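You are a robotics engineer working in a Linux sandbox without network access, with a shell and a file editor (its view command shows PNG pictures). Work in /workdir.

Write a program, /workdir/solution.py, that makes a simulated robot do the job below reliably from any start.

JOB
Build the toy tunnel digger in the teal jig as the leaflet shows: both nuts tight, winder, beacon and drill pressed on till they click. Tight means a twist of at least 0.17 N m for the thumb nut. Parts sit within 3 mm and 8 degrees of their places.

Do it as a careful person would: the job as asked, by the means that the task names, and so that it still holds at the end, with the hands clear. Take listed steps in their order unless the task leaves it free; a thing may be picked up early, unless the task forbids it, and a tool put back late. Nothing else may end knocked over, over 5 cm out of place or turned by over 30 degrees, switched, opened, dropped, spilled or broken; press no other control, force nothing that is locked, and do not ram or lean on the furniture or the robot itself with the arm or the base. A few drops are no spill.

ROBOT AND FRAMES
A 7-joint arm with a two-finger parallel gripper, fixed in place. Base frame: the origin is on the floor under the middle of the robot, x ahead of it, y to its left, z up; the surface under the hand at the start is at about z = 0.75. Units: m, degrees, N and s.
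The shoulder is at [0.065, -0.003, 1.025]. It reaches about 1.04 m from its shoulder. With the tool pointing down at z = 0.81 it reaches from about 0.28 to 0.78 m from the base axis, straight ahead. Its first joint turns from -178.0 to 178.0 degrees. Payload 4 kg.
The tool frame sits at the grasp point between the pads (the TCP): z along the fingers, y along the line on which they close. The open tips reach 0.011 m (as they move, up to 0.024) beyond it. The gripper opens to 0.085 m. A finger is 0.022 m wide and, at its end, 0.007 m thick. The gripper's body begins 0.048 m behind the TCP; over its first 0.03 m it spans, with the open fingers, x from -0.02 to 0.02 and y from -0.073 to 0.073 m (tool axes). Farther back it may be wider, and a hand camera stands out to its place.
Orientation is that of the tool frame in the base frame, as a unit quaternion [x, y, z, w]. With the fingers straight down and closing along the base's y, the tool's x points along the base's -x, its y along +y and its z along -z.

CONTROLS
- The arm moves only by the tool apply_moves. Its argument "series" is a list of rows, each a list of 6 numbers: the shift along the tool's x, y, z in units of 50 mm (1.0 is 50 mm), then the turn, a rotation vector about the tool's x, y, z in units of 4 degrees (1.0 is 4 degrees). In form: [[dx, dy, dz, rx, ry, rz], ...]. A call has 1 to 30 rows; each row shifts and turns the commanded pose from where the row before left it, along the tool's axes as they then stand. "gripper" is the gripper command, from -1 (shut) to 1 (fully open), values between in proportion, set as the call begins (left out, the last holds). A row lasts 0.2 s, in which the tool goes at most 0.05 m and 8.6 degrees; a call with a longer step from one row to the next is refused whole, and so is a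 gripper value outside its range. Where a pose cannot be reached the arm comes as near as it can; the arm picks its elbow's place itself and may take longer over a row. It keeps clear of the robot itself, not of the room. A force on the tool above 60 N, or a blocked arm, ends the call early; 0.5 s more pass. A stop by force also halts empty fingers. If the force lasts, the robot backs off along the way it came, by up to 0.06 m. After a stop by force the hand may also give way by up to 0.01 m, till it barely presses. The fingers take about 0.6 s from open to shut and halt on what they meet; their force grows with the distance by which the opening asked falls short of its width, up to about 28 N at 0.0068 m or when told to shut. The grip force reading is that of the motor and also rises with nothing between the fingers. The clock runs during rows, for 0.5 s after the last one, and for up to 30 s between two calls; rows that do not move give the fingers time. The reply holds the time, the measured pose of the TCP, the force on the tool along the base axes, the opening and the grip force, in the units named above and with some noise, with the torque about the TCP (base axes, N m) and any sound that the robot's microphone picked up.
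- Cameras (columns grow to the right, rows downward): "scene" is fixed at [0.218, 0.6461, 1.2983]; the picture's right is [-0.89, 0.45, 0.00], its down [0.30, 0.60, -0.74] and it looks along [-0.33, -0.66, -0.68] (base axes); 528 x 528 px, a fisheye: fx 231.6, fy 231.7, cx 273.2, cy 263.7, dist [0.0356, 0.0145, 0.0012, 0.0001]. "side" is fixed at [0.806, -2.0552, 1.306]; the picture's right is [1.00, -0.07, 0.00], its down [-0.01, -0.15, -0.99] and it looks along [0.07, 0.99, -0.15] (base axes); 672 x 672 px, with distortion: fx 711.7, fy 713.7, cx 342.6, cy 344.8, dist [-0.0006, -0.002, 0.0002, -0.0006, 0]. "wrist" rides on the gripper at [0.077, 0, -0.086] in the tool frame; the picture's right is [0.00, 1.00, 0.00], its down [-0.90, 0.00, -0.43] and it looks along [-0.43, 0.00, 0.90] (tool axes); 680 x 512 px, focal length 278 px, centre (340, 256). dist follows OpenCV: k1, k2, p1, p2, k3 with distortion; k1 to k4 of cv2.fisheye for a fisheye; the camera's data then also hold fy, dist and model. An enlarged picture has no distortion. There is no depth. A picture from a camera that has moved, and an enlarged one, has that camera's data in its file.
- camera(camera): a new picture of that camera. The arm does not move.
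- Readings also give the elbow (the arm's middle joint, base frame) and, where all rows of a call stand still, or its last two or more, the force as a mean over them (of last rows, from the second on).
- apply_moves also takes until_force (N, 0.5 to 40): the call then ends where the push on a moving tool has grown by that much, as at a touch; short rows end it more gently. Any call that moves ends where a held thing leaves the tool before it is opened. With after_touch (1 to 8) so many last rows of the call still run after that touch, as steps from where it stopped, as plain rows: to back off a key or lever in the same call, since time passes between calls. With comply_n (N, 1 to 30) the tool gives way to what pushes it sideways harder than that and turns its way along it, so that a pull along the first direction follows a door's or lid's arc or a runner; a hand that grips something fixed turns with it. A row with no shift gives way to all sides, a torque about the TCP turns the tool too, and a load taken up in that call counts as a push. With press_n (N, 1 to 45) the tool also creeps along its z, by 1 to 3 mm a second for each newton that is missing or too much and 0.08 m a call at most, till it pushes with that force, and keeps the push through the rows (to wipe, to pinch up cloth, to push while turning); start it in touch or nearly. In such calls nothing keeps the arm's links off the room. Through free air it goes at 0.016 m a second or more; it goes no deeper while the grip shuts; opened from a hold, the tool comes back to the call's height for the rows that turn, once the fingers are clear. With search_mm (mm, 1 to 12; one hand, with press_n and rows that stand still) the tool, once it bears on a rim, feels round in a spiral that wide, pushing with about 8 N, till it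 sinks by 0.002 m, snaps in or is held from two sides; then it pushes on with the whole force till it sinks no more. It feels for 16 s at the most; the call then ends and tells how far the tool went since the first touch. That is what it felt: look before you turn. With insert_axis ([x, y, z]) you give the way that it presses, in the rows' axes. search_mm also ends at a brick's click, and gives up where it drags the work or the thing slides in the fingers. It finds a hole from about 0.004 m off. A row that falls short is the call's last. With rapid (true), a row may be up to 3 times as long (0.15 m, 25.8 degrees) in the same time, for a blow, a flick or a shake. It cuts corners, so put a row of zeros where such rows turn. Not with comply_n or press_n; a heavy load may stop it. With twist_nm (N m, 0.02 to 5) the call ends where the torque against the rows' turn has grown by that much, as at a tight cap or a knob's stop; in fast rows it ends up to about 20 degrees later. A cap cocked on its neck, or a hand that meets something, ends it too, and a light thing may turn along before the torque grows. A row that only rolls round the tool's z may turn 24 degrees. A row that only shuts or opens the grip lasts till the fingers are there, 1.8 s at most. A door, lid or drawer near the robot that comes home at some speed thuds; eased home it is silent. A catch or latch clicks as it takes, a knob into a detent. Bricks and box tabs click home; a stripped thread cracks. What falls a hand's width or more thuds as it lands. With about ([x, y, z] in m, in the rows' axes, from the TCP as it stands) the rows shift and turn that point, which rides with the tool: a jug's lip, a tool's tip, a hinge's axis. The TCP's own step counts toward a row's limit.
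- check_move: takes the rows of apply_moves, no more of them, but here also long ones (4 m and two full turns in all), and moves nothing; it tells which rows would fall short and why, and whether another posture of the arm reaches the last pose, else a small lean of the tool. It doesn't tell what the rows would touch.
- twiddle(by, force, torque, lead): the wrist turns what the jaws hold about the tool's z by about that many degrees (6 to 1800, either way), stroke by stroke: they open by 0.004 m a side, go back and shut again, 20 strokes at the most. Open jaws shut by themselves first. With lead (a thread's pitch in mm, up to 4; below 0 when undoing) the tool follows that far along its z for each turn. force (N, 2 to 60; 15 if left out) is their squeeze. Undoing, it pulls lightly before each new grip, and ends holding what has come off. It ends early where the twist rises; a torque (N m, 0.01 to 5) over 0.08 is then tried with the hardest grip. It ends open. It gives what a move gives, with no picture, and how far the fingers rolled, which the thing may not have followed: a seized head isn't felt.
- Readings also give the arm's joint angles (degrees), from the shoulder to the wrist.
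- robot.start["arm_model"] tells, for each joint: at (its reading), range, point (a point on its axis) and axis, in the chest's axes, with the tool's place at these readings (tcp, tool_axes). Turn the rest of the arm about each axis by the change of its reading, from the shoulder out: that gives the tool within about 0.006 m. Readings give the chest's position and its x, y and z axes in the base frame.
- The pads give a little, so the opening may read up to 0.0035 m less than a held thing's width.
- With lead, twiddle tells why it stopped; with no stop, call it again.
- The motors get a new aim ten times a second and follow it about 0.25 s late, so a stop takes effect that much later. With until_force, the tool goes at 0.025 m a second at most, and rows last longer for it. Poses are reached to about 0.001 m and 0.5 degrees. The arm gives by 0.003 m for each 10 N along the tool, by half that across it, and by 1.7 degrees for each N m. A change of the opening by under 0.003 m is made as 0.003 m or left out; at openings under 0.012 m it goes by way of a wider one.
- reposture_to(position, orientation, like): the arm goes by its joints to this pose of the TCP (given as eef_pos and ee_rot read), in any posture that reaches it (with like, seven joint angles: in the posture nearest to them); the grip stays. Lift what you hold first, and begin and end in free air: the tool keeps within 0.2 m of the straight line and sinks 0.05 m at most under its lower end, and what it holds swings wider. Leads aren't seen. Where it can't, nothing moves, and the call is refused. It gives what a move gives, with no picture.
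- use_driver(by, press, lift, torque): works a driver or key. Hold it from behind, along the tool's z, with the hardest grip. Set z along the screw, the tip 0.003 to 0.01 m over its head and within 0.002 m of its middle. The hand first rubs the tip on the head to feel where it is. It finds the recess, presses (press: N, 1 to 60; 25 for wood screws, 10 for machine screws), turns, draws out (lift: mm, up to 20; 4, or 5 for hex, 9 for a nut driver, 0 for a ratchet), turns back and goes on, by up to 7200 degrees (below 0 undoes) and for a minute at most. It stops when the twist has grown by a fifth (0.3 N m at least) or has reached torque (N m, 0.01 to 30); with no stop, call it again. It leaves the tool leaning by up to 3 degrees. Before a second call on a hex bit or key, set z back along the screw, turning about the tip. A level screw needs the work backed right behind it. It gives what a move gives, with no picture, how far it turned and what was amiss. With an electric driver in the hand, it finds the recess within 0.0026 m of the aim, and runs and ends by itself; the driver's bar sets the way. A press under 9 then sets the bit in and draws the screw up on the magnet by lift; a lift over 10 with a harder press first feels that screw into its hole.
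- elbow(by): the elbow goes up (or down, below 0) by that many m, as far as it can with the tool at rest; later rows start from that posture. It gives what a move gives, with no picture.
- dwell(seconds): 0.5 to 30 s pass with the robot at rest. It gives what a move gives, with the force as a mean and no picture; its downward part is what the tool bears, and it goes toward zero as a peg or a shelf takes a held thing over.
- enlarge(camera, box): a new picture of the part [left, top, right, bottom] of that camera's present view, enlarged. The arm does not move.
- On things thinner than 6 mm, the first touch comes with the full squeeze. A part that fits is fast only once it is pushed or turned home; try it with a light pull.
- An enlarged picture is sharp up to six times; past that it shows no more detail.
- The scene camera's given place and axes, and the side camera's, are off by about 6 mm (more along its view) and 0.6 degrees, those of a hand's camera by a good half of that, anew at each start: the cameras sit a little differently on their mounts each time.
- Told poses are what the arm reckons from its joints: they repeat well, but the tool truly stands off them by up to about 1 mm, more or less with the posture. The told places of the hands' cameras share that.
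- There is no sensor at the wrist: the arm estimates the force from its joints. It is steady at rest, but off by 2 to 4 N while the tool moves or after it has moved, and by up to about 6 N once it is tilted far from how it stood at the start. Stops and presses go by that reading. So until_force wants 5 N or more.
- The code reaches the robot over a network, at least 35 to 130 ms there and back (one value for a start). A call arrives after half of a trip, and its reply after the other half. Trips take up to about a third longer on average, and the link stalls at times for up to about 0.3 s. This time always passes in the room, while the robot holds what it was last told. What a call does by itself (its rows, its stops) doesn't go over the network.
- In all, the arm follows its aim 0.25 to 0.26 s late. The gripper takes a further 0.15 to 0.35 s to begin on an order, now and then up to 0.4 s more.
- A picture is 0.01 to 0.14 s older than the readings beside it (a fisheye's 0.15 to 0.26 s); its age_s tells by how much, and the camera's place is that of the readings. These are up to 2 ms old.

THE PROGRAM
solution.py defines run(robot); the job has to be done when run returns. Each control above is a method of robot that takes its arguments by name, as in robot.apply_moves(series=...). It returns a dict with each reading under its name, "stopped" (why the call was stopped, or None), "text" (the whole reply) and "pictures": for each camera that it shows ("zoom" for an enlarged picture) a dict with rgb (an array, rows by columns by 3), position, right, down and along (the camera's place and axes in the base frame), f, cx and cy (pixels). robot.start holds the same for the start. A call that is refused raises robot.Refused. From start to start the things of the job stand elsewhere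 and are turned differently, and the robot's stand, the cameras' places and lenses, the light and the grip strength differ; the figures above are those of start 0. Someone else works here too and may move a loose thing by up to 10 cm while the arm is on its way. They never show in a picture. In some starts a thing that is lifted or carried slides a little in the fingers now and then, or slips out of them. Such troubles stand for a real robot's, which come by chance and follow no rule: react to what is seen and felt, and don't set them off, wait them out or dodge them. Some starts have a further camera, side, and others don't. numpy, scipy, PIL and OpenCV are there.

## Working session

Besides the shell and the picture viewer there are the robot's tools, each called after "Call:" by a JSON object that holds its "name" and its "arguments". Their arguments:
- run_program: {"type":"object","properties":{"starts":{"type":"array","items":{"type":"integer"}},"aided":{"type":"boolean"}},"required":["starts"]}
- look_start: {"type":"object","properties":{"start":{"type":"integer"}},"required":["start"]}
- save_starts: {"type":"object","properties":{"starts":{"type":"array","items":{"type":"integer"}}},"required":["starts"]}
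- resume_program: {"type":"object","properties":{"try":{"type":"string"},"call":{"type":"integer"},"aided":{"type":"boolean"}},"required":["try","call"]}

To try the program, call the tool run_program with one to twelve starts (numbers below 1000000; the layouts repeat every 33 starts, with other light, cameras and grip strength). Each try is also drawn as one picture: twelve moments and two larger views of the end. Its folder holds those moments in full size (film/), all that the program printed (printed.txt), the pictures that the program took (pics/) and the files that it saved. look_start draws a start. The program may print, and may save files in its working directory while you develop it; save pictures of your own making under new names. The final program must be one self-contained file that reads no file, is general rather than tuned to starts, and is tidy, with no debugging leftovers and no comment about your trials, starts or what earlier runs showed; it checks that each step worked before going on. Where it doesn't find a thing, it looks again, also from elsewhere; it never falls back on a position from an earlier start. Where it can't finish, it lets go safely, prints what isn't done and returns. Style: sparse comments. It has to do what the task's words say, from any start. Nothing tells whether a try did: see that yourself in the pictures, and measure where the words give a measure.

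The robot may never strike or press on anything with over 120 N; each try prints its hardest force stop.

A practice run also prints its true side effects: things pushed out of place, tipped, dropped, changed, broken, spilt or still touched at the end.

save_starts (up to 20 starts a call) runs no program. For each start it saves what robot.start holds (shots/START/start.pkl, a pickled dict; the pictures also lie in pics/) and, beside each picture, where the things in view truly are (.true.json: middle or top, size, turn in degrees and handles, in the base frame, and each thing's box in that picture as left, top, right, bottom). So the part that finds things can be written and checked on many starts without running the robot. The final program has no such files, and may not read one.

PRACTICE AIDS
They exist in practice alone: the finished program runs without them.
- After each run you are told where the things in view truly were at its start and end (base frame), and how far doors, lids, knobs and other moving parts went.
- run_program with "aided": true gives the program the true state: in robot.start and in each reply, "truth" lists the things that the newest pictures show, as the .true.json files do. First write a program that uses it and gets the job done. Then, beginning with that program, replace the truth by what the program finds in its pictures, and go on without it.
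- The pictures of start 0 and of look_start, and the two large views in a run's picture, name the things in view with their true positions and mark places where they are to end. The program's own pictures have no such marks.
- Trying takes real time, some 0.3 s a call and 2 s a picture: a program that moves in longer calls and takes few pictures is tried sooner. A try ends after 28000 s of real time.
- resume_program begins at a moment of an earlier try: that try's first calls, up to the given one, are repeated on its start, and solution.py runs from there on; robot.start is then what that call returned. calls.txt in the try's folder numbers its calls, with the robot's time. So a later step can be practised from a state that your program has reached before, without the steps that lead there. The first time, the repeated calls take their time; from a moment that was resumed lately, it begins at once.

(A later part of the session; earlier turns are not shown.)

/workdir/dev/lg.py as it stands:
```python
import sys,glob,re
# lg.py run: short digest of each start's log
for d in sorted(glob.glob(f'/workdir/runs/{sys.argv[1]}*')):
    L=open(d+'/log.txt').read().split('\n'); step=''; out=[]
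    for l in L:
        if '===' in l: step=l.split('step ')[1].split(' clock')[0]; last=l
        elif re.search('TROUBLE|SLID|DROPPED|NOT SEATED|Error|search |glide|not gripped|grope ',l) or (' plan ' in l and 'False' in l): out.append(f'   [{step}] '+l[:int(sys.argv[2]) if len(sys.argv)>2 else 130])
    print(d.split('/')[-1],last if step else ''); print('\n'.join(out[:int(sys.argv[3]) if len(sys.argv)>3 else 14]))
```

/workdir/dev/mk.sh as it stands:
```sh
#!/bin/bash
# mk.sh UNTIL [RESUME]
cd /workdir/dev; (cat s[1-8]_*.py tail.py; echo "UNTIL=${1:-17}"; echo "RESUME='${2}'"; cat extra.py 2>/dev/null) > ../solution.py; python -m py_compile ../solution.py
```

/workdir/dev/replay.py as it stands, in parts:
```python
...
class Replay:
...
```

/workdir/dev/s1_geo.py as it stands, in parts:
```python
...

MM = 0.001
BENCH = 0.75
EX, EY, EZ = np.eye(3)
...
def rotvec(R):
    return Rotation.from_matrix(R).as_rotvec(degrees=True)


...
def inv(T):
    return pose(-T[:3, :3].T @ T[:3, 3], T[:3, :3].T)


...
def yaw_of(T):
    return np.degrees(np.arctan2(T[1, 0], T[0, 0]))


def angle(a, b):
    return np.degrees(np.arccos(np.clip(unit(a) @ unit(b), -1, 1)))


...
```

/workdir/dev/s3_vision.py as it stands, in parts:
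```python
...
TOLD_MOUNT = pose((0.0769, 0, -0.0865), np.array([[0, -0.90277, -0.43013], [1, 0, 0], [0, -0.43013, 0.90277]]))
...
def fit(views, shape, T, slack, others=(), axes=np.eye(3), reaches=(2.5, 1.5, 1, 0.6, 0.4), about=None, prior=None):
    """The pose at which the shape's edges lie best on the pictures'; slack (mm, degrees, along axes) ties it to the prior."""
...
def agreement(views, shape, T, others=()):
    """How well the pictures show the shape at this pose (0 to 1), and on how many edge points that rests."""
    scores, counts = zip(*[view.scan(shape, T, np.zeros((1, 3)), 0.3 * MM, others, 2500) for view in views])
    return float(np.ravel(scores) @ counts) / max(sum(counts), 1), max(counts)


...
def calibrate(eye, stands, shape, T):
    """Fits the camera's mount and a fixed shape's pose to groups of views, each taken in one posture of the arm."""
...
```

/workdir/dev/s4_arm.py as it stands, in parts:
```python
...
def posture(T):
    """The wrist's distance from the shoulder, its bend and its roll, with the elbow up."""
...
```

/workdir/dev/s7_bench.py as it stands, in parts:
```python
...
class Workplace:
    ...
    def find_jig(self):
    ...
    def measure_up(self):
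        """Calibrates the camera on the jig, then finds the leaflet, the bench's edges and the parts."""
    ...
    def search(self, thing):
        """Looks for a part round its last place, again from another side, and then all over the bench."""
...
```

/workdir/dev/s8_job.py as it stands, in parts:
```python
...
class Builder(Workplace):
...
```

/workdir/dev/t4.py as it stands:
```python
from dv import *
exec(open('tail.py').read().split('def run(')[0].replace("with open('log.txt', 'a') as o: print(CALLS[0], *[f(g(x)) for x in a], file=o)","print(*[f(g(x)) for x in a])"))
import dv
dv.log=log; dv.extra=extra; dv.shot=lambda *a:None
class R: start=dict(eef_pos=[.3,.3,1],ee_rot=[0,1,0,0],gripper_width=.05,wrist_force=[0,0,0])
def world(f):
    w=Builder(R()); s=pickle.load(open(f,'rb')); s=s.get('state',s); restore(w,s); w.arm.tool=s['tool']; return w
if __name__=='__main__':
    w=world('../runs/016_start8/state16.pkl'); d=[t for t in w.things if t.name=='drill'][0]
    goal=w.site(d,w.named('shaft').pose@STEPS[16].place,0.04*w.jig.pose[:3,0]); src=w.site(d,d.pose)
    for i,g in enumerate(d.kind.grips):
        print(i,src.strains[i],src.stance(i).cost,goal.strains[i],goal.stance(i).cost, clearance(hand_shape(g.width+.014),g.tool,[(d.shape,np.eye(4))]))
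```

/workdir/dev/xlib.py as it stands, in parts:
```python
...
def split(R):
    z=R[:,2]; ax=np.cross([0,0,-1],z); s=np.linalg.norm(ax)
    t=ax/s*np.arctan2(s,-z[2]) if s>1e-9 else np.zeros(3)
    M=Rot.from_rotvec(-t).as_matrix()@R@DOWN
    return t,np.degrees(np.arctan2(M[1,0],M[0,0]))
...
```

```bash
cd /workdir/dev; sed -i 's/^MM = 0.001$/cv2.setNumThreads(1)\n\nMM = 0.001/' s1_geo.py; ./mk.sh 17; rm -rf ../runs/019*/pics ../runs/01[1-5]*/pics
```

```text
(no output)
```

Call:
{"name": "run_program", "arguments": {"starts": [0,1,3,7,10,16]}}

```text
start 0: the program ran to its end; ended at 450 s after 255 calls; force stops 0; side effects: digger axle is still touched; picture: runs/020_start0/film.png
truly, at the start (base frame, m): black chassis middle [0.268, 0.834, 0.784], turned -171.0 degrees; wheel axle middle [0.111, 0.724, 0.777], turned -54.0 degrees; wheel axle middle [0.158, 0.637, 0.777], turned -54.0 degrees; white motor middle [0.058, 0.65, 0.782], turned -49.0 degrees; red gear middle [0.231, 0.577, 0.761], turned 28.0 degrees; blue gear middle [0.271, 0.659, 0.761], turned 176.0 degrees; green shaft middle [0.217, 0.48, 0.772], turned 37.0 degrees; yellow shell middle [0.745, 0.424, 0.77], turned -151.0 degrees; exhaust pipe middle [0.39, 0.394, 0.773], turned 77.0 degrees; exhaust pipe middle [0.683, 0.204, 0.773], turned -155.0 degrees; red seat middle [0.538, 0.198, 0.765], turned -5.0 degrees; orange cab middle [0.594, 0.266, 0.774], turned 95.0 degrees; thumb nut middle [0.315, 0.374, 0.757], turned -78.0 degrees; thumb nut middle [0.336, 0.431, 0.757], turned 73.0 degrees; blue beacon middle [0.602, 0.17, 0.76], turned 70.0 degrees; silver winder middle [0.565, 0.473, 0.766], turned 68.0 degrees
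truly, at the end (base frame, m): black chassis middle [0.399, 0.555, 0.812], turned -44.0 degrees; wheel axle middle [0.439, 0.509, 0.854], turned -45.0 degrees; wheel axle middle [0.352, 0.602, 0.792], turned -45.0 degrees; white motor middle [0.058, 0.65, 0.782], turned -49.0 degrees; red gear middle [0.231, 0.577, 0.761], turned 28.0 degrees; blue gear middle [0.271, 0.659, 0.761], turned 176.0 degrees; green shaft middle [0.217, 0.48, 0.772], turned 37.0 degrees; yellow shell middle [0.745, 0.424, 0.77], turned -151.0 degrees; exhaust pipe middle [0.39, 0.394, 0.773], turned 77.0 degrees; exhaust pipe middle [0.683, 0.204, 0.773], turned -155.0 degrees; red seat middle [0.538, 0.198, 0.765], turned -5.0 degrees; orange cab middle [0.594, 0.266, 0.774], turned 95.0 degrees; thumb nut middle [0.315, 0.374, 0.757], turned -78.0 degrees; thumb nut middle [0.336, 0.431, 0.757], turned 73.0 degrees; blue beacon middle [0.602, 0.17, 0.76], turned 70.0 degrees; silver winder middle [0.565, 0.473, 0.766], turned 68.0 degrees
 line 1500, in install
    raise Trouble(f'the {step.name} does not go in')
<run_path>.Trouble: the axle does not go in

start 1: the program ran to its end; ended at 897 s after 541 calls; force stops 0; side effects: none; picture: runs/020_start1/film.png
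truly, at the start (base frame, m): black chassis middle [0.228, 0.791, 0.784], turned 133.0 degrees; wheel axle middle [0.136, 0.737, 0.777], turned -45.0 degrees; wheel axle middle [0.19, 0.648, 0.777], turned -34.0 degrees; white motor middle [0.064, 0.647, 0.782], turned 136.0 degrees; red gear middle [0.365, 0.347, 0.761], turned -116.0 degrees; blue gear middle [0.109, 0.596, 0.761], turned 4.0 degrees; green shaft middle [0.201, 0.488, 0.772], turned 21.0 degrees; yellow shell middle [0.727, 0.349, 0.77], turned -36.0 degrees; exhaust pipe middle [0.305, 0.403, 0.773], turned -154.0 degrees; exhaust pipe middle [0.647, 0.264, 0.773], turned 58.0 degrees; red seat middle [0.463, 0.421, 0.765], turned 117.0 degrees; orange cab middle [0.63, 0.176, 0.774], turned 136.0 degrees; thumb nut middle [0.316, 0.462, 0.757], turned 68.0 degrees; thumb nut middle [0.398, 0.423, 0.757], turned -171.0 degrees; blue beacon middle [0.438, 0.328, 0.76], turned -2.0 degrees; silver winder middle [0.564, 0.445, 0.766], turned 58.0 degrees
truly, at the end (base frame, m): black chassis middle [0.4, 0.555, 0.812], turned -46.0 degrees; wheel axle middle [0.447, 0.509, 0.792], turned -45.0 degrees; wheel axle middle [0.354, 0.603, 0.792], turned -45.0 degrees; white motor middle [0.371, 0.584, 0.814], turned 135.0 degrees; red gear middle [0.4, 0.555, 0.809], turned -44.0 degrees; blue gear middle [0.423, 0.532, 0.809], turned 19.0 degrees; green shaft middle [0.46, 0.494, 0.816], turned 45.0 degrees; yellow shell middle [0.401, 0.555, 0.828], turned -45.0 degrees; exhaust pipe middle [0.305, 0.403, 0.773], turned -154.0 degrees; exhaust pipe middle [0.647, 0.264, 0.773], turned 58.0 degrees; red seat middle [0.44, 0.514, 0.849], turned 44.0 degrees; orange cab middle [0.63, 0.176,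 0.774], turned 136.0 degrees; thumb nut middle [0.4, 0.555, 0.841], turned 119.0 degrees; thumb nut middle [0.343, 0.614, 0.841], turned 166.0 degrees; blue beacon middle [0.438, 0.328, 0.76], turned -2.0 degrees; silver winder middle [0.371, 0.584, 0.851], turned 135.0 degrees
ine 1270, in check_hold
    raise Trouble(f'the {self.held.name} slipped out')
<run_path>.Trouble: the seat slipped out

start 3: the program ran to its end; ended at 819 s after 450 calls; force stops 0; side effects: digger nut is still touched; picture: runs/020_start3/film.png
truly, at the start (base frame, m): black chassis middle [0.222, 0.78, 0.784], turned 127.0 degrees; wheel axle middle [0.077, 0.744, 0.777], turned -51.0 degrees; wheel axle middle [0.109, 0.619, 0.777], turned -50.0 degrees; white motor middle [-0.013, 0.713, 0.782], turned 151.0 degrees; red gear middle [0.031, 0.667, 0.761], turned -100.0 degrees; blue gear middle [0.209, 0.602, 0.761], turned 37.0 degrees; green shaft middle [0.203, 0.491, 0.772], turned 58.0 degrees; yellow shell middle [0.704, 0.271, 0.77], turned -54.0 degrees; exhaust pipe middle [0.486, 0.571, 0.773], turned 105.0 degrees; exhaust pipe middle [0.618, 0.391, 0.773], turned 172.0 degrees; red seat middle [0.28, 0.506, 0.765], turned 61.0 degrees; orange cab middle [0.597, 0.171, 0.774], turned -37.0 degrees; thumb nut middle [0.409, 0.431, 0.757], turned 57.0 degrees; thumb nut middle [0.336, 0.352, 0.757], turned 138.0 degrees; blue beacon middle [0.416, 0.261, 0.76], turned 124.0 degrees; silver winder middle [0.507, 0.5, 0.766], turned 86.0 degrees
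truly, at the end (base frame, m): black chassis middle [0.364, 0.591, 0.812], turned -45.0 degrees; wheel axle middle [0.412, 0.545, 0.792], turned -45.0 degrees; wheel axle middle [0.317, 0.637, 0.792], turned -46.0 degrees; white motor middle [0.336, 0.62, 0.814], turned 135.0 degrees; red gear middle [0.365, 0.592, 0.809], turned -65.0 degrees; blue gear middle [0.388, 0.567, 0.809], turned 68.0 degrees; green shaft middle [0.425, 0.53, 0.816], turned 46.0 degrees; yellow shell middle [0.365, 0.591, 0.828], turned -45.0 degrees; exhaust pipe middle [0.486, 0.571, 0.773], turned 105.0 degrees; exhaust pipe middle [0.618, 0.391, 0.773], turned 172.0 degrees; red seat middle [0.28, 0.506, 0.765], turned 61.0 degrees; orange cab middle [0.597, 0.171, 0.774], turned -37.0 degrees; thumb nut middle [0.364, 0.591, 0.841], turned -173.0 degrees; thumb nut middle [0.307, 0.649, 0.841], turned 125.0 degrees; blue beacon middle [0.416, 0.261, 0.76], turned 124.0 degrees; silver winder middle [0.507, 0.5, 0.766], turned 86.0 degrees
 tighten
    raise Trouble('the nut is not between the fingers')
<run_path>.Trouble: the nut is not between the fingers

start 7: the program ran to its end; ended at 148 s after 86 calls; force stops 0; side effects: none; picture: runs/020_start7/film.png
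truly, at the start (base frame, m): black chassis middle [0.273, 0.74, 0.784], turned -49.0 degrees; wheel axle middle [0.155, 0.71, 0.777], turned -54.0 degrees; wheel axle middle [0.226, 0.597, 0.777], turned -18.0 degrees; white motor middle [0.109, 0.602, 0.782], turned -165.0 degrees; red gear middle [0.152, 0.531, 0.761], turned -1.0 degrees; blue gear middle [0.381, 0.451, 0.761], turned 35.0 degrees; green shaft middle [0.285, 0.443, 0.772], turned 7.0 degrees; yellow shell middle [0.773, 0.338, 0.77], turned 50.0 degrees; exhaust pipe middle [0.525, 0.527, 0.773], turned 56.0 degrees; exhaust pipe middle [0.335, 0.37, 0.773], turned 59.0 degrees; red seat middle [0.436, 0.238, 0.765], turned 39.0 degrees; orange cab middle [0.735, 0.113, 0.774], turned 1.0 degrees; thumb nut middle [0.484, 0.271, 0.757], turned -28.0 degrees; thumb nut middle [0.434, 0.311, 0.757], turned -106.0 degrees; blue beacon middle [0.631, 0.167, 0.76], turned 42.0 degrees; silver winder middle [0.629, 0.356, 0.766], turned -119.0 degrees
truly, at the end (base frame, m): black chassis middle [0.273, 0.74, 0.784], turned -49.0 degrees; wheel axle middle [0.155, 0.71, 0.777], turned -54.0 degrees; wheel axle middle [0.226, 0.597, 0.777], turned -18.0 degrees; white motor middle [0.109, 0.602, 0.782], turned -165.0 degrees; red gear middle [0.152, 0.531, 0.761], turned -1.0 degrees; blue gear middle [0.381, 0.451, 0.761], turned 35.0 degrees; green shaft middle [0.285, 0.443, 0.772], turned 7.0 degrees; yellow shell middle [0.773, 0.338, 0.77], turned 50.0 degrees; exhaust pipe middle [0.42, 0.378, 0.773], turned 26.0 degrees; exhaust pipe middle [0.335, 0.37, 0.773], turned 59.0 degrees; red seat middle [0.436, 0.238, 0.765], turned 39.0 degrees; orange cab middle [0.735, 0.113, 0.774],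 turned 1.0 degrees; thumb nut middle [0.484, 0.271, 0.757], turned -28.0 degrees; thumb nut middle [0.434, 0.311, 0.757], turned -106.0 degrees; blue beacon middle [0.631, 0.167, 0.76], turned 42.0 degrees; silver winder middle [0.629, 0.356, 0.766], turned -119.0 degrees
.py", line 1210, in search
    raise Lost(f'the {thing.name} was not found')
<run_path>.Lost: the chassis was not found

start 10: the program ran to its end; ended at 865 s after 517 calls; force stops 0; side effects: digger beacon is still touched; picture: runs/020_start10/film.png
truly, at the start (base frame, m): black chassis middle [0.501, 0.575, 0.784], turned 9.0 degrees; wheel axle middle [0.36, 0.485, 0.777], turned -62.0 degrees; wheel axle middle [0.392, 0.379, 0.777], turned -37.0 degrees; white motor middle [0.236, 0.388, 0.782], turned -57.0 degrees; red gear middle [0.334, 0.319, 0.761], turned 125.0 degrees; blue gear middle [0.432, 0.274, 0.761], turned -2.0 degrees; green shaft middle [0.504, 0.207, 0.772], turned 54.0 degrees; yellow shell middle [0.817, 0.12, 0.77], turned -48.0 degrees; exhaust pipe middle [0.595, 0.199, 0.773], turned -138.0 degrees; exhaust pipe middle [0.667, -0.051, 0.773], turned -135.0 degrees; red seat middle [0.504, 0.109, 0.765], turned -26.0 degrees; orange cab middle [0.908, 0.161, 0.774], turned -95.0 degrees; thumb nut middle [0.551, 0.135, 0.757], turned -85.0 degrees; thumb nut middle [0.688, 0.153, 0.757], turned -2.0 degrees; blue beacon middle [0.769, -0.106, 0.76], turned 106.0 degrees; silver winder middle [0.62, 0.103, 0.766], turned -82.0 degrees
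truly, at the end (base frame, m): black chassis middle [0.611, 0.272, 0.812], turned -45.0 degrees; wheel axle middle [0.66, 0.226, 0.792], turned 135.0 degrees; wheel axle middle [0.564, 0.319, 0.792], turned -45.0 degrees; white motor middle [0.583, 0.301, 0.814], turned 136.0 degrees; red gear middle [0.612, 0.272, 0.809], turned 60.0 degrees; blue gear middle [0.635, 0.249, 0.809], turned -30.0 degrees; green shaft middle [0.673, 0.212, 0.816], turned 46.0 degrees; yellow shell middle [0.611, 0.271, 0.828], turned -45.0 degrees; exhaust pipe middle [0.595, 0.199, 0.773], turned -138.0 degrees; exhaust pipe middle [0.667, -0.051, 0.773], turned -135.0 degrees; red seat middle [0.652, 0.232, 0.849], turned -46.0 degrees; orange cab middle [0.651, 0.232, 0.858], turned -135.0 degrees; thumb nut middle [0.553, 0.33, 0.841], turned -76.0 degrees; blue beacon middle [0.586, 0.059, 0.787], turned 119.0 degrees; silver winder middle [0.583, 0.301, 0.851], turned 136.0 degrees; brown drill middle [0.73, 0.062, 0.768], turned -135.0 degrees
 1073, in travel
    raise Trouble('the arm was stopped on its way')
<run_path>.Trouble: the arm was stopped on its way

start 16: the program ran to its end; ended at 573 s after 332 calls; force stops 0; side effects: none; picture: runs/020_start16/film.png
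truly, at the start (base frame, m): black chassis middle [0.847, 0.34, 0.784], turned 167.0 degrees; wheel axle middle [0.649, 0.377, 0.777], turned -113.0 degrees; wheel axle middle [0.659, 0.246, 0.777], turned -83.0 degrees; white motor middle [0.533, 0.405, 0.782], turned -101.0 degrees; red gear middle [0.534, 0.321, 0.761], turned -110.0 degrees; blue gear middle [0.546, 0.231, 0.761], turned 163.0 degrees; green shaft middle [0.553, 0.112, 0.772], turned 9.0 degrees; yellow shell middle [0.824, -0.298, 0.77], turned 120.0 degrees; exhaust pipe middle [0.576, -0.219, 0.773], turned -85.0 degrees; exhaust pipe middle [0.727, -0.31, 0.773], turned 106.0 degrees; red seat middle [0.684, -0.343, 0.765], turned -78.0 degrees; orange cab middle [0.563, -0.071, 0.774], turned 115.0 degrees; thumb nut middle [0.643, -0.066, 0.757], turned 141.0 degrees; thumb nut middle [0.614, 0.025, 0.757], turned -87.0 degrees; blue beacon middle [0.539, -0.232, 0.76], turned -161.0 degrees; silver winder middle [0.638, -0.287, 0.766], turned 88.0 degrees
truly, at the end (base frame, m): black chassis middle [0.847, 0.34, 0.784], turned 167.0 degrees; wheel axle middle [0.649, 0.377, 0.777], turned -113.0 degrees; wheel axle middle [0.659, 0.246, 0.777], turned -83.0 degrees; white motor middle [0.533, 0.405, 0.782], turned -101.0 degrees; red gear middle [0.534, 0.321, 0.761], turned -110.0 degrees; blue gear middle [0.546, 0.231, 0.761], turned 163.0 degrees; green shaft middle [0.553, 0.112, 0.772], turned 9.0 degrees; yellow shell middle [0.824, -0.298, 0.77], turned 120.0 degrees; exhaust pipe middle [0.576, -0.219, 0.773], turned -85.0 degrees; exhaust pipe middle [0.727, -0.31, 0.773], turned 106.0 degrees; red seat middle [0.684, -0.343, 0.765], turned -78.0 degrees; orange cab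 middle [0.563, -0.071, 0.774], turned 115.0 degrees; thumb nut middle [0.643, -0.066, 0.757], turned 141.0 degrees; thumb nut middle [0.614, 0.025, 0.757], turned -87.0 degrees; blue beacon middle [0.539, -0.232, 0.76], turned -161.0 degrees; silver winder middle [0.638, -0.287, 0.766], turned 88.0 degrees
n pick
    raise Trouble(f'the {thing.name} would not keep still')
<run_path>.Trouble: the chassis would not keep still
```

```bash
cd /workdir/dev; python lg.py 020 150 16; for s in 7 16; do grep -E 'found chassis|inspect chassis|study' ../runs/020_start$s/log.txt | head -8 | cut -c1-140; done
```

```text
020_start0 84 === step 2 axle clock 176.60 real 266.01
   [0 chassis] 24 plan chassis 9.83 3.40 0.647 0.867 False tilt 36.00 roll -18.84
   [0 chassis] 37 SLID
   [0 chassis] 54 SLID
   [0 chassis] 58   grope stopped in row 2: it sank and bears again, or is held from two sides; 
   [1 axle] 75 SLID
   [1 axle] 80   grope stopped in row 2: it sank and bears again, or is held from two sides; 
   [1 axle] 84 NOT SEATED
   [2 axle] 102 SLID
   [2 axle] 106 SLID
   [2 axle] 110 SLID
   [2 axle] 112 TROUBLE the axle does not go in
   [2 axle] 129 SLID
   [2 axle] 131 TROUBLE the axle has slid too far in the fingers
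   [2 axle] 133 SLID
   [2 axle] 151 SLID
   [2 axle] 156 TROUBLE the axle has slid too far in the fingers
020_start1 439 === step 11 seat clock 737.30 real 990.45
   [0 chassis] 25 plan chassis 8.59 1.27 1.60 0.701 False tilt 36.00 roll -97.64
   [0 chassis] 36 SLID
   [9 nut] 316   grope 
   [11 seat] 450 SLID
   [11 seat] 451 TROUBLE the seat has slid too far in the fingers
   [11 seat] 471 SLID
   [11 seat] 472 TROUBLE the seat has slid too far in the fingers
   [11 seat] 489 SLID
   [11 seat] 490 TROUBLE the seat has slid too far in the fingers
   [11 seat] 507 SLID
   [11 seat] 508 TROUBLE the seat has slid too far in the fingers
   [11 seat] 511 SLID
   [11 seat] 530 SLID
   [11 seat] 531 TROUBLE the seat has slid too far in the fingers
   [11 seat] 541 TROUBLE the seat slipped out
020_start10 503 === step 13 beacon clock 844.50 real 1087.34
   [3 motor] 99   grope stopped in row 2: it sank and bears again, or is held from two sides; 
   [4 red gear] 120 NOT SEATED
   [11 seat] 448   grope stopped in row 2: it sank and bears again, or is held from two sides; 
   [12 cab] 452 plan cab 10.73 3.20 1.92 0.836 False tilt 48.00 roll -92.22
   [12 cab] 456 plan cab 11.40 4.00 1.82 0.809 False tilt 48.00 roll -96.91
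   [12 cab] 459 plan cab 11.50 4.00 1.92 0.809 False tilt 48.00 roll -95.28
   [12 cab] 471 glide stopped stopped in row 17: the arm was blocked (forearm on something outside); the commanded pose is now the measured one (0.0322 13.19) (98
   [12 cab] 471 TROUBLE the arm was stopped on its way
   [12 cab] 499   grope hardest press of base, trunk or arm so far: 62 N | stops so far: 1 | s
   [13 beacon] 512 glide stopped None (0.281 23.63) (2.40 52.70 6.80 65.30 175.20 -50.40 175.30) ()
   [13 beacon] 512 TROUBLE the arm was stopped on its way
   [13 beacon] 513 glide stopped None (0.112 6.12) (6.00 46.20 6.70 81.50 175.80 -40.70 175.00) ()
   [13 beacon] 513 TROUBLE the arm was stopped on its way
   [13 beacon] 514 glide stopped None (0.0212 2.17) (10.70 39.80 6.00 99.60 176.40 -28.80 174.40) ()
   [13 beacon] 514 TROUBLE the arm was stopped on its way
   [13 beacon] 515 glide stopped None (0.011 1.61) (11.40 39.20 6.00 101.60 176.40 -27.50 174.30) ()
020_start16 26 === step 0 chassis clock 28.30 real 125.04
   [0 chassis] 34 search chassis 0 ((0.54 (-1.07 -4.01 -0.478)) (0.54 (-1.07 -4.01 -0.478)) (0.17 (0.487 -2.08 -0.138)))
   [0 chassis] 45 search chassis 0 ((0.44 (2.66 0.619 -1.00)) (0.44 (2.66 0.619 -1.00)) (0.22 (3.78 2.30 -0.145)))
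   [0 chassis] 55 search chassis 0 ((0.55 (1.32 0.892 -0.495)) (0.55 (1.32 0.892 -0.495)) (0.22 (3.64 2.48 -0.139)))
   [0 chassis] 65 search chassis 0 ((0.56 (2.17 0.759 -0.352)) (0.56 (2.17 0.759 -0.352)) (0.2 (4.27 2.45 -0.162)))
   [0 chassis] 75 search chassis 0 ((0.56 (1.76 0.92 -0.323)) (0.56 (1.76 0.92 -0.323)) (0.26 (2.00 2.31 -0.12)))
   [0 chassis] 79 TROUBLE the chassis would not keep still
   [0 chassis] 85 search chassis 0 ((0.55 (2.51 0.657 -0.83)) (0.55 (2.51 0.657 -0.83)) (0.21 (3.71 2.20 0.0333)))
   [0 chassis] 95 search chassis 0 ((0.56 (1.71 0.509 -0.476)) (0.56 (1.71 0.509 -0.476)) (0.25 (1.94 2.22 -0.125)))
   [0 chassis] 105 search chassis 0 ((0.51 (2.45 0.611 -0.99)) (0.51 (2.45 0.611 -0.99)) (0.21 (3.81 2.26 -0.198)))
   [0 chassis] 115 search chassis 0 ((0.56 (1.48 0.573 -0.458)) (0.56 (1.48 0.573 -0.458)) (0.21 (3.71 2.19 -0.121)))
   [0 chassis] 125 search chassis 0 ((0.56 (1.97 0.709 -0.283)) (0.56 (1.97 0.709 -0.283)) (0.21 (4.17 2.43 -0.222)))
   [0 chassis] 129 TROUBLE the chassis would not keep still
   [0 chassis] 135 search chassis 0 ((0.56 (2.04 0.766 -0.343)) (0.56 (2.04 0.766 -0.343)) (0.2 (3.91 2.40 -0.152)))
   [0 chassis] 145 search chassis 0 ((0.56 (1.52 0.601 -0.595)) (0.56 (1.52 0.601 -0.595)) (0.3 (1.50 0.468 -0.255)))
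   [0 chassis] 155 search chassis 0 ((0.55 (1.88 0.758 -0.404)) (0.55 (1.88 0.758 -0.404)) (0.26 (2.14 2.21 -0.0762)))
   [0 chassis] 166 search chassis 0 ((0.56 (1.77 0.771 -0.506)) (0.56 (1.77 0.771 -0.506)) (0.25 (1.96 2.26 -0.142)))
020_start3 347 === step 9 nut clock 627.30 real 858.86
   [0 chassis] 25 plan chassis 7.52 0.9 0.97 0.633 False tilt 36.00 roll -98.76
   [0 chassis] 53 SLID
   [1 axle] 79   grope 
   [1 axle] 84 TROUBLE the axle lies askew in the fingers
   [1 axle] 86 SLID
   [1 axle] 119   grope stopped in row 2: it sank and bears again, or is held from two sides; 
   [3 motor] 152 SLID
   [6 shaft] 212 NOT SEATED
   [8 nut] 245 SLID
   [9 nut] 364   grope stopped in row 2: it sank and bears again, or is held from two sides; 
   [9 nut] 450 TROUBLE the nut is not between the fingers
020_start7 46 === step 0 chassis clock 85.00 real 154.31
   [] 41 SLID
   [0 chassis] 56 search chassis 0 ((0.5 (-7.97 -0.483 -0.92)) (0.43 (-6.59 -1.99 -1.43)) (0.31 (-6.63 -1.98 -1.77)))
   [0 chassis] 63 search chassis 70 ((0.62 (3.67 2.36 -2.44)) (0.62 (3.67 2.36 -2.44)) (0.42 (3.64 2.29 -2.26)))
   [0 chassis] 79 search chassis None ((0.58 (-5.75 -1.92 -3.53)) (0.58 (-5.75 -1.92 -3.53)) (0.44 (-5.91 -1.90 -3.08)))
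25 found chassis (0.57 0.57) (-0.265 0.043)
49 inspect chassis 0.655 1749 moved (5.50 2.00 -0.00) 0.26
53 inspect chassis 0.187 1747 moved (0.3 1.40 0.00) 0.454
61 study chassis 2 (0.22 0.22 0.14) 0.00
67 study chassis 2 (0.24 0.24 0.13) 0.00
26 found chassis (0.44 0.44) (-0.279 0.132)
31 inspect chassis 0.207 1615 moved (-6.20 -3.90 -0.00) 1.26
39 study chassis 2 (0.43 0.43 0.26) 0.00
42 inspect chassis 0.224 1638 moved (-6.50 1.50 -0.00) 0.158
49 study chassis 2 (0.43 0.43 0.27) 0.00
52 inspect chassis 0.232 1642 moved (-6.60 1.50 -0.00) 0.0997
59 study chassis 2 (0.42 0.42 0.26) 0.00
62 inspect chassis 0.238 1638 moved (-5.50 1.40 -0.00) 0.186
```

```bash
cd /workdir/dev; for s in 0 1 3 7 10 16; do grep -E ' mount ' ../runs/020_start$s/log.txt | cut -c1-100; grep -E 'inspect' ../runs/020_start$s/log.txt | head -7 | sed 's/.*moved//' | tr '\n' ' '; echo; done; cat > t10.py <<'E'
from replay import *
def stands_of(run):
    w=Builder(Replay(run)); got={}
    class Stop(Exception): pass
    def cal(eye,stands,shape,T): got.update(stands=stands,T=T); raise Stop
    real=dv.calibrate; dv.calibrate=cal; dv.log=lambda *a:None
    sw=w.sweep
    def sweep(): got['sweep']=sw(); return got['sweep']
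    w.sweep=sweep
    try: w.find_jig(); w.measure_up()
    except Stop: pass
    dv.calibrate=real
    return w,got
if __name__=='__main__':
  for s in map(int,sys.argv[1:]):
    w,g=stands_of(f'../runs/020_start{s}'); T=calibrate(w.arm,g['stands'],w.jig.shape,g['T'])
    print(s,(w.arm.mount-TOLD_MOUNT)[:3,3]*1000,rotvec(w.arm.mount[:3,:3]@TOLD_MOUNT[:3,:3].T),T[:3,3]*1000,yaw_of(T))
    for vs in g['stands']:
        F=fit(vs,w.jig.shape,T,(5,5,0,0,0,2),reaches=(5,4,3,2.5,1.5,1,.6,.4))
        print('   roll',round(posture(vs[0].tool)[2]),'tilt',round(angle(vs[0].tool[:3,2],-EZ)),'agree %.2f'%agreement(vs,w.jig.shape,T)[0],'own %.2f'%agreement(vs,w.jig.shape,F)[0],(inv(T)@F)[:3,3]*1000,round(yaw_of(inv(T)@F),2))
E
python t10.py 0 7 16 1
```

```text
24 mount (1.50 -1.50 -4.40) 4 jig (0.395 0.556 0.75) -45.55
 (-2.30 1.80 -0.00) 0.0921  (-0.9 1.20 0.00) 0.0954  (3.70 -3.90 0.00) 0.136  (-0.106 -0.127 0.00) 0.118  (1.70 -4.50 0.00) 0.0693  (-0.17 0.163 -0.00) 0.00156  (0.9 2.80 0.00) 1.94 
25 mount (-3.10 0.1 0.1) 4 jig (0.401 0.555 0.75) -45.08
 (-1.90 0.5 0.00) 0.0526  (4.10 1.00 -0.00) 0.141  (0.832 -0.361 0.00) 0.00456  (-0.145 -0.524 0.00) 0.132  (0.256 0.062 -0.00) 0.279  (0.045 -0.83 0.00) 0.0519  (-0.807 -0.122 0.00) 0.06 
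25 mount (-0.4 2.80 -3.20) 4 jig (0.364 0.59 0.75) -44.58
 (0.016 0.563 0.00) 0.474  (0.4 -2.90 0.00) 0.263  (1.10 1.00 0.00) 0.015  (-2.40 -3.60 0.00) 0.355  (-0.146 0.123 0.00) 0.0689  (1.40 0.9 -0.00) 0.0483  (0.9 1.20 0.00) 0.101 
25 mount (0.9 -2.40 -6.80) 4 jig (0.43 0.512 0.749) -45.12
 (4.10 5.50 -0.00) 9e-08  (3.50 -3.00 -0.00) 9.32e-08  (-0.011 0.199 -0.00) 8.97e-08  (5.50 2.00 -0.00) 0.26  (0.3 1.40 0.00) 0.454 
26 mount (1.00 -0.5 -1.50) 4 jig (0.611 0.273 0.75) -44.95
 (-0.164 -0.333 -0.00) 0.0421  (-0.783 -0.721 -0.00) 0.0693  (0.391 0.249 -0.00) 0.217  (-0.02 -0.238 -0.00) 0.98  (-0.305 -0.217 0.00) 0.303  (-0.348 -0.086 0.00) 0.213  (-0.148 0.153 0.00) 0.0432 
26 mount (-3.90 1.00 -0.1) 4 jig (0.727 0.065 0.75) -88.50
 (-6.20 -3.90 -0.00) 1.26  (-6.50 1.50 -0.00) 0.158  (-6.60 1.50 -0.00) 0.0997  (-5.50 1.40 -0.00) 0.186  (-4.10 0.2 -0.00) 0.178  (-6.40 1.40 -0.00) 0.156  (-4.00 0.2 -0.00) 0.247 
0 [ 1.5  -1.46 -4.39] [-0.62 -0.22  0.44] [395.09 555.74 749.68] -45.55465117063266
   roll 0 tilt 10 agree 0.67 own 0.74 [ 0.81 -0.21 -0.  ] -0.02
   roll 93 tilt 0 agree 0.52 own 0.53 [0.32 0.01 0.  ] 0.0
   roll 0 tilt 0 agree 0.26 own 0.84 [ 0.74 -0.92  0.  ] -0.01
   roll -93 tilt 0 agree 0.21 own 0.23 [-0.08  1.06 -0.  ] -0.14
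7 [ 0.89 -2.44 -6.82] [-0.51  0.11  0.13] [429.71 512.32 749.33] -45.11582440307921
   roll 0 tilt 10 agree 0.59 own 0.69 [ 0.69 -0.41 -0.  ] -0.05
   roll 93 tilt 0 agree 0.00 own 0.05 [-0.45 -2.06 -0.  ] -0.33
   roll 0 tilt 0 agree 0.56 own 0.71 [-0.12 -0.34 -0.  ] 0.04
   roll -93 tilt 0 agree 0.05 own 0.07 [ 1.43  0.48 -0.  ] 0.37
16 [-3.89  0.99 -0.07] [ 0.13  0.68 -1.4 ] [726.8   64.82 749.9 ] -88.50022180818156
   roll 0 tilt 10 agree 0.09 own 0.73 [ 3.41  2.63 -0.  ] 0.06
   roll 94 tilt 8 agree 0.10 own 0.47 [ 0.55 -1.91 -0.  ] -0.19
   roll 0 tilt 0 agree 0.43 own 0.51 [ 1.91  0.3  -0.  ] 0.36
   roll -93 tilt 8 agree 0.45 own 0.50 [-1.48  0.15 -0.  ] 0.09
1 [-3.13  0.06  0.15] [0.19 0.4  0.02] [400.65 555.34 750.17] -45.08296253507722
   roll 0 tilt 10 agree 0.73 own 0.76 [ 0.41 -0.07 -0.  ] 0.0
   roll 93 tilt 0 agree 0.50 own 0.80 [-0.46 -0.62 -0.  ] 0.0
   roll 0 tilt 0 agree 0.61 own 0.84 [-0.26 -0.39  0.  ] -0.02
   roll -93 tilt 0 agree 0.57 own 0.81 [ 0.   -0.58  0.  ] 0.01
```

```bash
cd /workdir; awk '$1>=466 && $1<=513' runs/020_start10/replies.txt | python3 -c "
import sys,re
for l in sys.stdin:
    m=re.search(r\"'eef_pos': (\[.*?\]).*'ee_rot': (\[.*?\]).*'joint angles': (\[.*?\]), 'elbow': (\[.*?\])\",l)
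    if m and (int(l.split()[0])<478 or int(l.split()[0])>501): print(l.split('{')[0],l.split('{')[1][:14],m.group(1),m.group(3),m.group(4))
"; awk '$1>=449' runs/020_start10/log.txt | cut -c1-210 | head -32; awk '$1>=347' runs/020_start3/log.txt | cut -c1-200 | head -16; awk '$1>=445' runs/020_start3/replies.txt | cut -c1-330
```

```text
466 apply_moves  'series': 1, ' [0.9037, 0.1576, 0.7745] [-1.6, 78.7, 1.2, 34.9, -55.2, 48.0, -94.9] [0.4721, -0.0171, 1.1071]
467 apply_moves  'series': 3}  [0.9039, 0.1576, 0.7945] [-1.5, 76.9, 1.7, 35.3, -54.6, 49.0, -96.4] [0.4701, -0.016, 1.1198]
468 apply_moves  'series': 15}  [0.7727, 0.2123, 0.8685] [-6.0, 52.2, -23.2, 82.9, -42.3, 12.8, -6.1] [0.3881, -0.0411, 1.285]
469 elbow  'by': 0.15}  [0.7726, 0.2126, 0.8685] [-3.3, 51.2, -18.1, 83.1, -53.7, 15.2, 2.7] [0.386, -0.0248, 1.2899]
470 apply_moves  'series': 16}  [0.5814, 0.2923, 0.9305] [37.0, 26.9, 7.3, 116.6, -9.7, -8.6, 60.8] [0.2159, 0.1099, 1.4]
471 apply_moves  'series': 18}  [0.4405, 0.3489, 0.8142] [98.3, 55.2, 52.1, 128.8, -0.3, -18.8, 106.5] [0.017, 0.3458, 1.261]
472 apply_moves  'series': 13}  [0.4225, 0.3523, 0.7999] [55.6, 54.0, 44.4, 131.8, 59.0, -74.0, 152.9] [0.2601, 0.2787, 1.2689]
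473 elbow  'by': 0.15}  [0.4226, 0.3528, 0.8004] [37.6, 46.3, 18.0, 131.1, 55.6, -55.7, 165.6] [0.306, 0.182, 1.3139]
475 apply_moves  'series': 5, ' [0.4237, 0.3522, 0.7823] [37.7, 48.7, 18.0, 129.9, 55.4, -55.7, 166.4] [0.315, 0.19, 1.301]
476 apply_moves  'series': 7, ' [0.4237, 0.3526, 0.7745] [37.6, 50.3, 17.9, 129.8, 54.2, -57.0, 167.8] [0.3209, 0.1941, 1.292]
477 apply_moves  'series': 2}  [0.4229, 0.3533, 0.7745] [37.7, 50.4, 17.8, 130.0, 54.0, -57.1, 167.9] [0.3209, 0.195, 1.2918]
502 apply_moves  'series': 5}  [0.6503, 0.2334, 0.9021] [32.6, 53.3, 29.2, 52.4, 156.5, -79.4, 125.4] [0.3492, 0.178, 1.2739]
504 apply_moves  'series': 14}  [0.7554, -0.1014, 0.8268] [-5.0, 56.3, 6.4, 58.1, 175.2, -53.6, 175.5] [0.4079, -0.0361, 1.258]
505 apply_moves  'series': 1, ' [0.7554, -0.1013, 0.8268] [-5.0, 56.3, 6.4, 58.1, 175.2, -53.6, 175.5] [0.4079, -0.0361, 1.258]
507 apply_moves  'series': 7, ' [0.7606, -0.1035, 0.7993] [-5.1, 58.9, 6.5, 57.6, 174.7, -51.4, 175.7] [0.4189, -0.0371, 1.241]
508 apply_moves  'series': 2, ' [0.762, -0.1032, 0.7975] [-5.1, 59.3, 6.5, 57.2, 174.7, -51.5, 175.7] [0.4199, -0.037, 1.2389]
509 apply_moves  'series': 7, ' [0.7656, -0.1044, 0.7776] [-5.1, 61.3, 6.6, 56.6, 174.4, -50.1, 175.9] [0.427, -0.0391, 1.2262]
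510 apply_moves  'series': 1, ' [0.7656, -0.1044, 0.7777] [-5.1, 61.3, 6.6, 56.6, 174.4, -50.0, 175.9] [0.427, -0.0391, 1.2262]
511 apply_moves  'series': 3}  [0.7654, -0.1044, 0.7981] [-5.0, 59.7, 6.9, 56.0, 174.3, -52.2, 175.9] [0.4219, -0.037, 1.236]
512 apply_moves  'series': 9}  [0.736, -0.0178, 0.8301] [2.4, 52.7, 6.8, 65.3, 175.2, -50.4, 175.3] [0.3949, 0.0091, 1.2789]
513 apply_moves  'series': 10}  [0.6761, 0.0127, 0.8212] [6.0, 46.2, 6.7, 81.5, 175.8, -40.7, 175.0] [0.3631, 0.0259, 1.3152]
452 placed seat 0.771 106 (1.50 1.60 -0.00) -1.44 free 0.851 (1.80 1.90 -0.2) (0.1 -1.40 0.00)
452 === step 12 cab clock 757.20 real 1012.56
452 plan cab 10.73 3.20 1.92 0.836 False tilt 48.00 roll -92.22
456 inspect cab 0.321 652 moved (5.60 6.50 0.00) 1.59
456 plan cab 11.40 4.00 1.82 0.809 False tilt 48.00 roll -96.91
459 inspect cab 0.366 669 moved (-0.207 -0.797 -0.00) 5.53
459 plan cab 11.50 4.00 1.92 0.809 False tilt 48.00 roll -95.28
462 inspect cab 0.339 671 moved (-1.20 -0.5 0.00) 3.38
471 glide stopped stopped in row 17: the arm was blocked (forearm on something outside); the commanded pose is now the measured one (0.0322 13.19) (98.30 55.20 52.10 128.80 -0.3 -18.80 106.50) ()
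471 TROUBLE the arm was stopped on its way
474 hold 0.226 (-0.612 0.697 -0.006) (0.4 -1.20 0.2) slid 0.2 (-2.40 1.30 -1.40) (0.2 4.10 0.6) w 60.80
479 plan cab 2.85 0.00 0.0744 0.775 True tilt 0.00 roll -29.74
484 inspect cab 0.747 396 moved (-3.30 -5.70 -0.00) 0.412
484 plan cab 2.85 0.00 0.0729 0.775 True tilt 0.00 roll -29.14
487 inspect cab 0.734 393 moved (-0.275 -0.145 -0.00) 0.0145
495 hold 0.665 (0.482 0.755 0.058) (0.14 0.195 0.22) slid 0.77 (0.099 0.831 0.742) (0.082 0.38 0.03) w 44.00
495 support shell 0.414 273 (1.30 -0.1 -0.00) 0.296 tilt 0.256 roll -66.80 d 0.659
498 insert (-0.00 -0.00 6.60) force (-1.20 0.6 1.10) ()
499   grope hardest press of base, trunk or arm so far: 62 N | stops so far: 1 | s
499   groped (-1.00 1.90 0.9) force (-0.355 0.21 0.6) ()
503 placed cab 0.352 358 (-0.96 0.641 0.024) 0.398 free 0.857 (-1.10 2.20 -0.2) (-0.04 -0.033 0.146)
503 === step 13 beacon clock 844.50 real 1087.34
503 plan beacon 4.02 0.3 0.221 1.50 True tilt 12.00 roll -8.28
506 inspect beacon 0.737 72 moved (0.269 0.055 -0.00) 2.88e-09
512 glide stopped None (0.281 23.63) (2.40 52.70 6.80 65.30 175.20 -50.40 175.30) ()
512 TROUBLE the arm was stopped on its way
513 glide stopped None (0.112 6.12) (6.00 46.20 6.70 81.50 175.80 -40.70 175.00) ()
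513 TROUBLE the arm was stopped on its way
514 glide stopped None (0.0212 2.17) (10.70 39.80 6.00 99.60 176.40 -28.80 174.40) ()
514 TROUBLE the arm was stopped on its way
515 glide stopped None (0.011 1.61) (11.40 39.20 6.00 101.60 176.40 -27.50 174.30) ()
515 TROUBLE the arm was stopped on its way
347 placed nut 0.872 120 (0.1 -1.10 0.00) -8.41e-10 free 0.873 (-0.225 -0.98 0.858) (-0.386 0.012 0.00)
347 === step 9 nut clock 627.30 real 858.86
347 plan nut 3.24 0.00 0.0167 1.22 True tilt 0.00 roll -6.69
350 inspect nut 0.624 153 moved (-1.60 0.00 0.00) 4.03e-09
357 hold 0.717 (0.351 0.889 -0.003) (-0.461 0.142 -0.084) slid 0.716 (0.6 1.10 -0.4) (0.096 0.145 -0.362) w 24.80
357 support chassis 0.00 0 (-0.089 -0.148 -0.00) 0.00403 tilt 0.256 roll -23.48 d 0.715
359 hold 0.639 (-0.164 0.011 0.003) (0.161 0.189 -0.114) slid 0.643 (-0.306 0.056 0.2) (0.326 0.217 -0.27) w 24.80
359 support chassis 0.00 29 (0.208 0.591 -0.00) -0.00335 tilt 0.668 roll -24.89 d 0.671
363 insert (-0.2 -0.2 13.30) force (1.70 -1.10 1.70) ()
364   grope stopped in row 2: it sank and bears again, or is held from two sides; 
364   groped (-0.6 -3.40 6.30) force (0.7 0.4 1.50) ()
368 placed nut 0.0998 150 (-0.256 -0.538 0.00) -1.09e-10 free 0.24 (-0.9 -2.70 -0.9) (-5.50 -0.2 0.00)
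445 stroke 12 7.75 h 0.178 at (-0.9 -1.50 32.90) w 23.90 F (-1.90 -2.00 1.20) stopped in row 2: the torque grew by the amount as
450 TROUBLE the nut is not between the fingers
450 Traceback (most recent call last):
  File "solution.py", line 1587, in run
445 apply_moves {'series': 13, 'twist_nm': 0.25} {'stopped': 'stopped in row 2: the torque grew by the amount asked; the commanded pose is now the measured one', 'clock': 813.2, 'eef_pos': [0.3047, 0.6465, 0.8661], 'ee_rot': [0.441, 0.898, 0.0, -0.001], 'wrist_force': [-1.9, -2.0, 1.2], 'torque': [0.12, 0.19, -0.15], 'gripper_wi
446 apply_moves {'series': 1, 'gripper': -0.2941176470588236} {'stopped': None, 'clock': 814.5, 'eef_pos': [0.3071, 0.6469, 0.8661], 'ee_rot': [0.437, 0.9, 0.001, -0.005], 'wrist_force': [0.3, -0.7, -0.6], 'mean force': [-0.62, -1.16, 0.41], 'torque': [0.11, 0.09, 0.07], 'gripper_width': 0.03, 'grasp_force': 0.1, 'joint angles':
447 apply_moves {'series': 1} {'stopped': None, 'clock': 815.4, 'eef_pos': [0.307, 0.6463, 0.874], 'ee_rot': [0.437, 0.9, 0.001, -0.005], 'wrist_force': [0.0, -0.5, -0.3], 'torque': [0.03, 0.0, -0.03], 'gripper_width': 0.03, 'grasp_force': 0.0, 'joint angles': [62.5, 66.3, -29.0, 29.9, 25.8, 86.9, 51.8], 'elbow': [0.2429, 0.3381
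448 apply_moves {'series': 1} {'stopped': None, 'clock': 816.2, 'eef_pos': [0.3068, 0.6466, 0.8738], 'ee_rot': [0.374, 0.928, 0.0, -0.006], 'wrist_force': [-1.0, -1.1, -0.7], 'torque': [0.16, -0.02, -0.05], 'gripper_width': 0.03, 'grasp_force': 0.1, 'joint angles': [62.4, 66.5, -29.9, 29.8, 26.6, 87.0, 59.4], 'elbow': [0.2442, 0
449 apply_moves {'series': 2} {'stopped': None, 'clock': 817.3, 'eef_pos': [0.3087, 0.6476, 0.8703], 'ee_rot': [0.375, 0.927, 0.0, -0.002], 'wrist_force': [-0.6, -2.7, 5.4], 'torque': [0.15, -0.04, 0.06], 'gripper_width': 0.0304, 'grasp_force': 1.0, 'joint angles': [62.7, 67.1, -29.5, 28.9, 26.8, 87.4, 59.5], 'elbow': [0.243, 0.
450 apply_moves {'series': 1, 'gripper': -1.0} {'stopped': None, 'clock': 818.5, 'eef_pos': [0.3083, 0.6485, 0.8718], 'ee_rot': [0.375, 0.927, 0.003, -0.002], 'wrist_force': [-0.7, -1.6, 8.9], 'mean force': [-1.05, -2.37, 7.56], 'torque': [0.06, 0.06, 0.02], 'gripper_width': 0.0, 'grasp_force': 18.7, 'joint angles': [62.6, 66.7,
```

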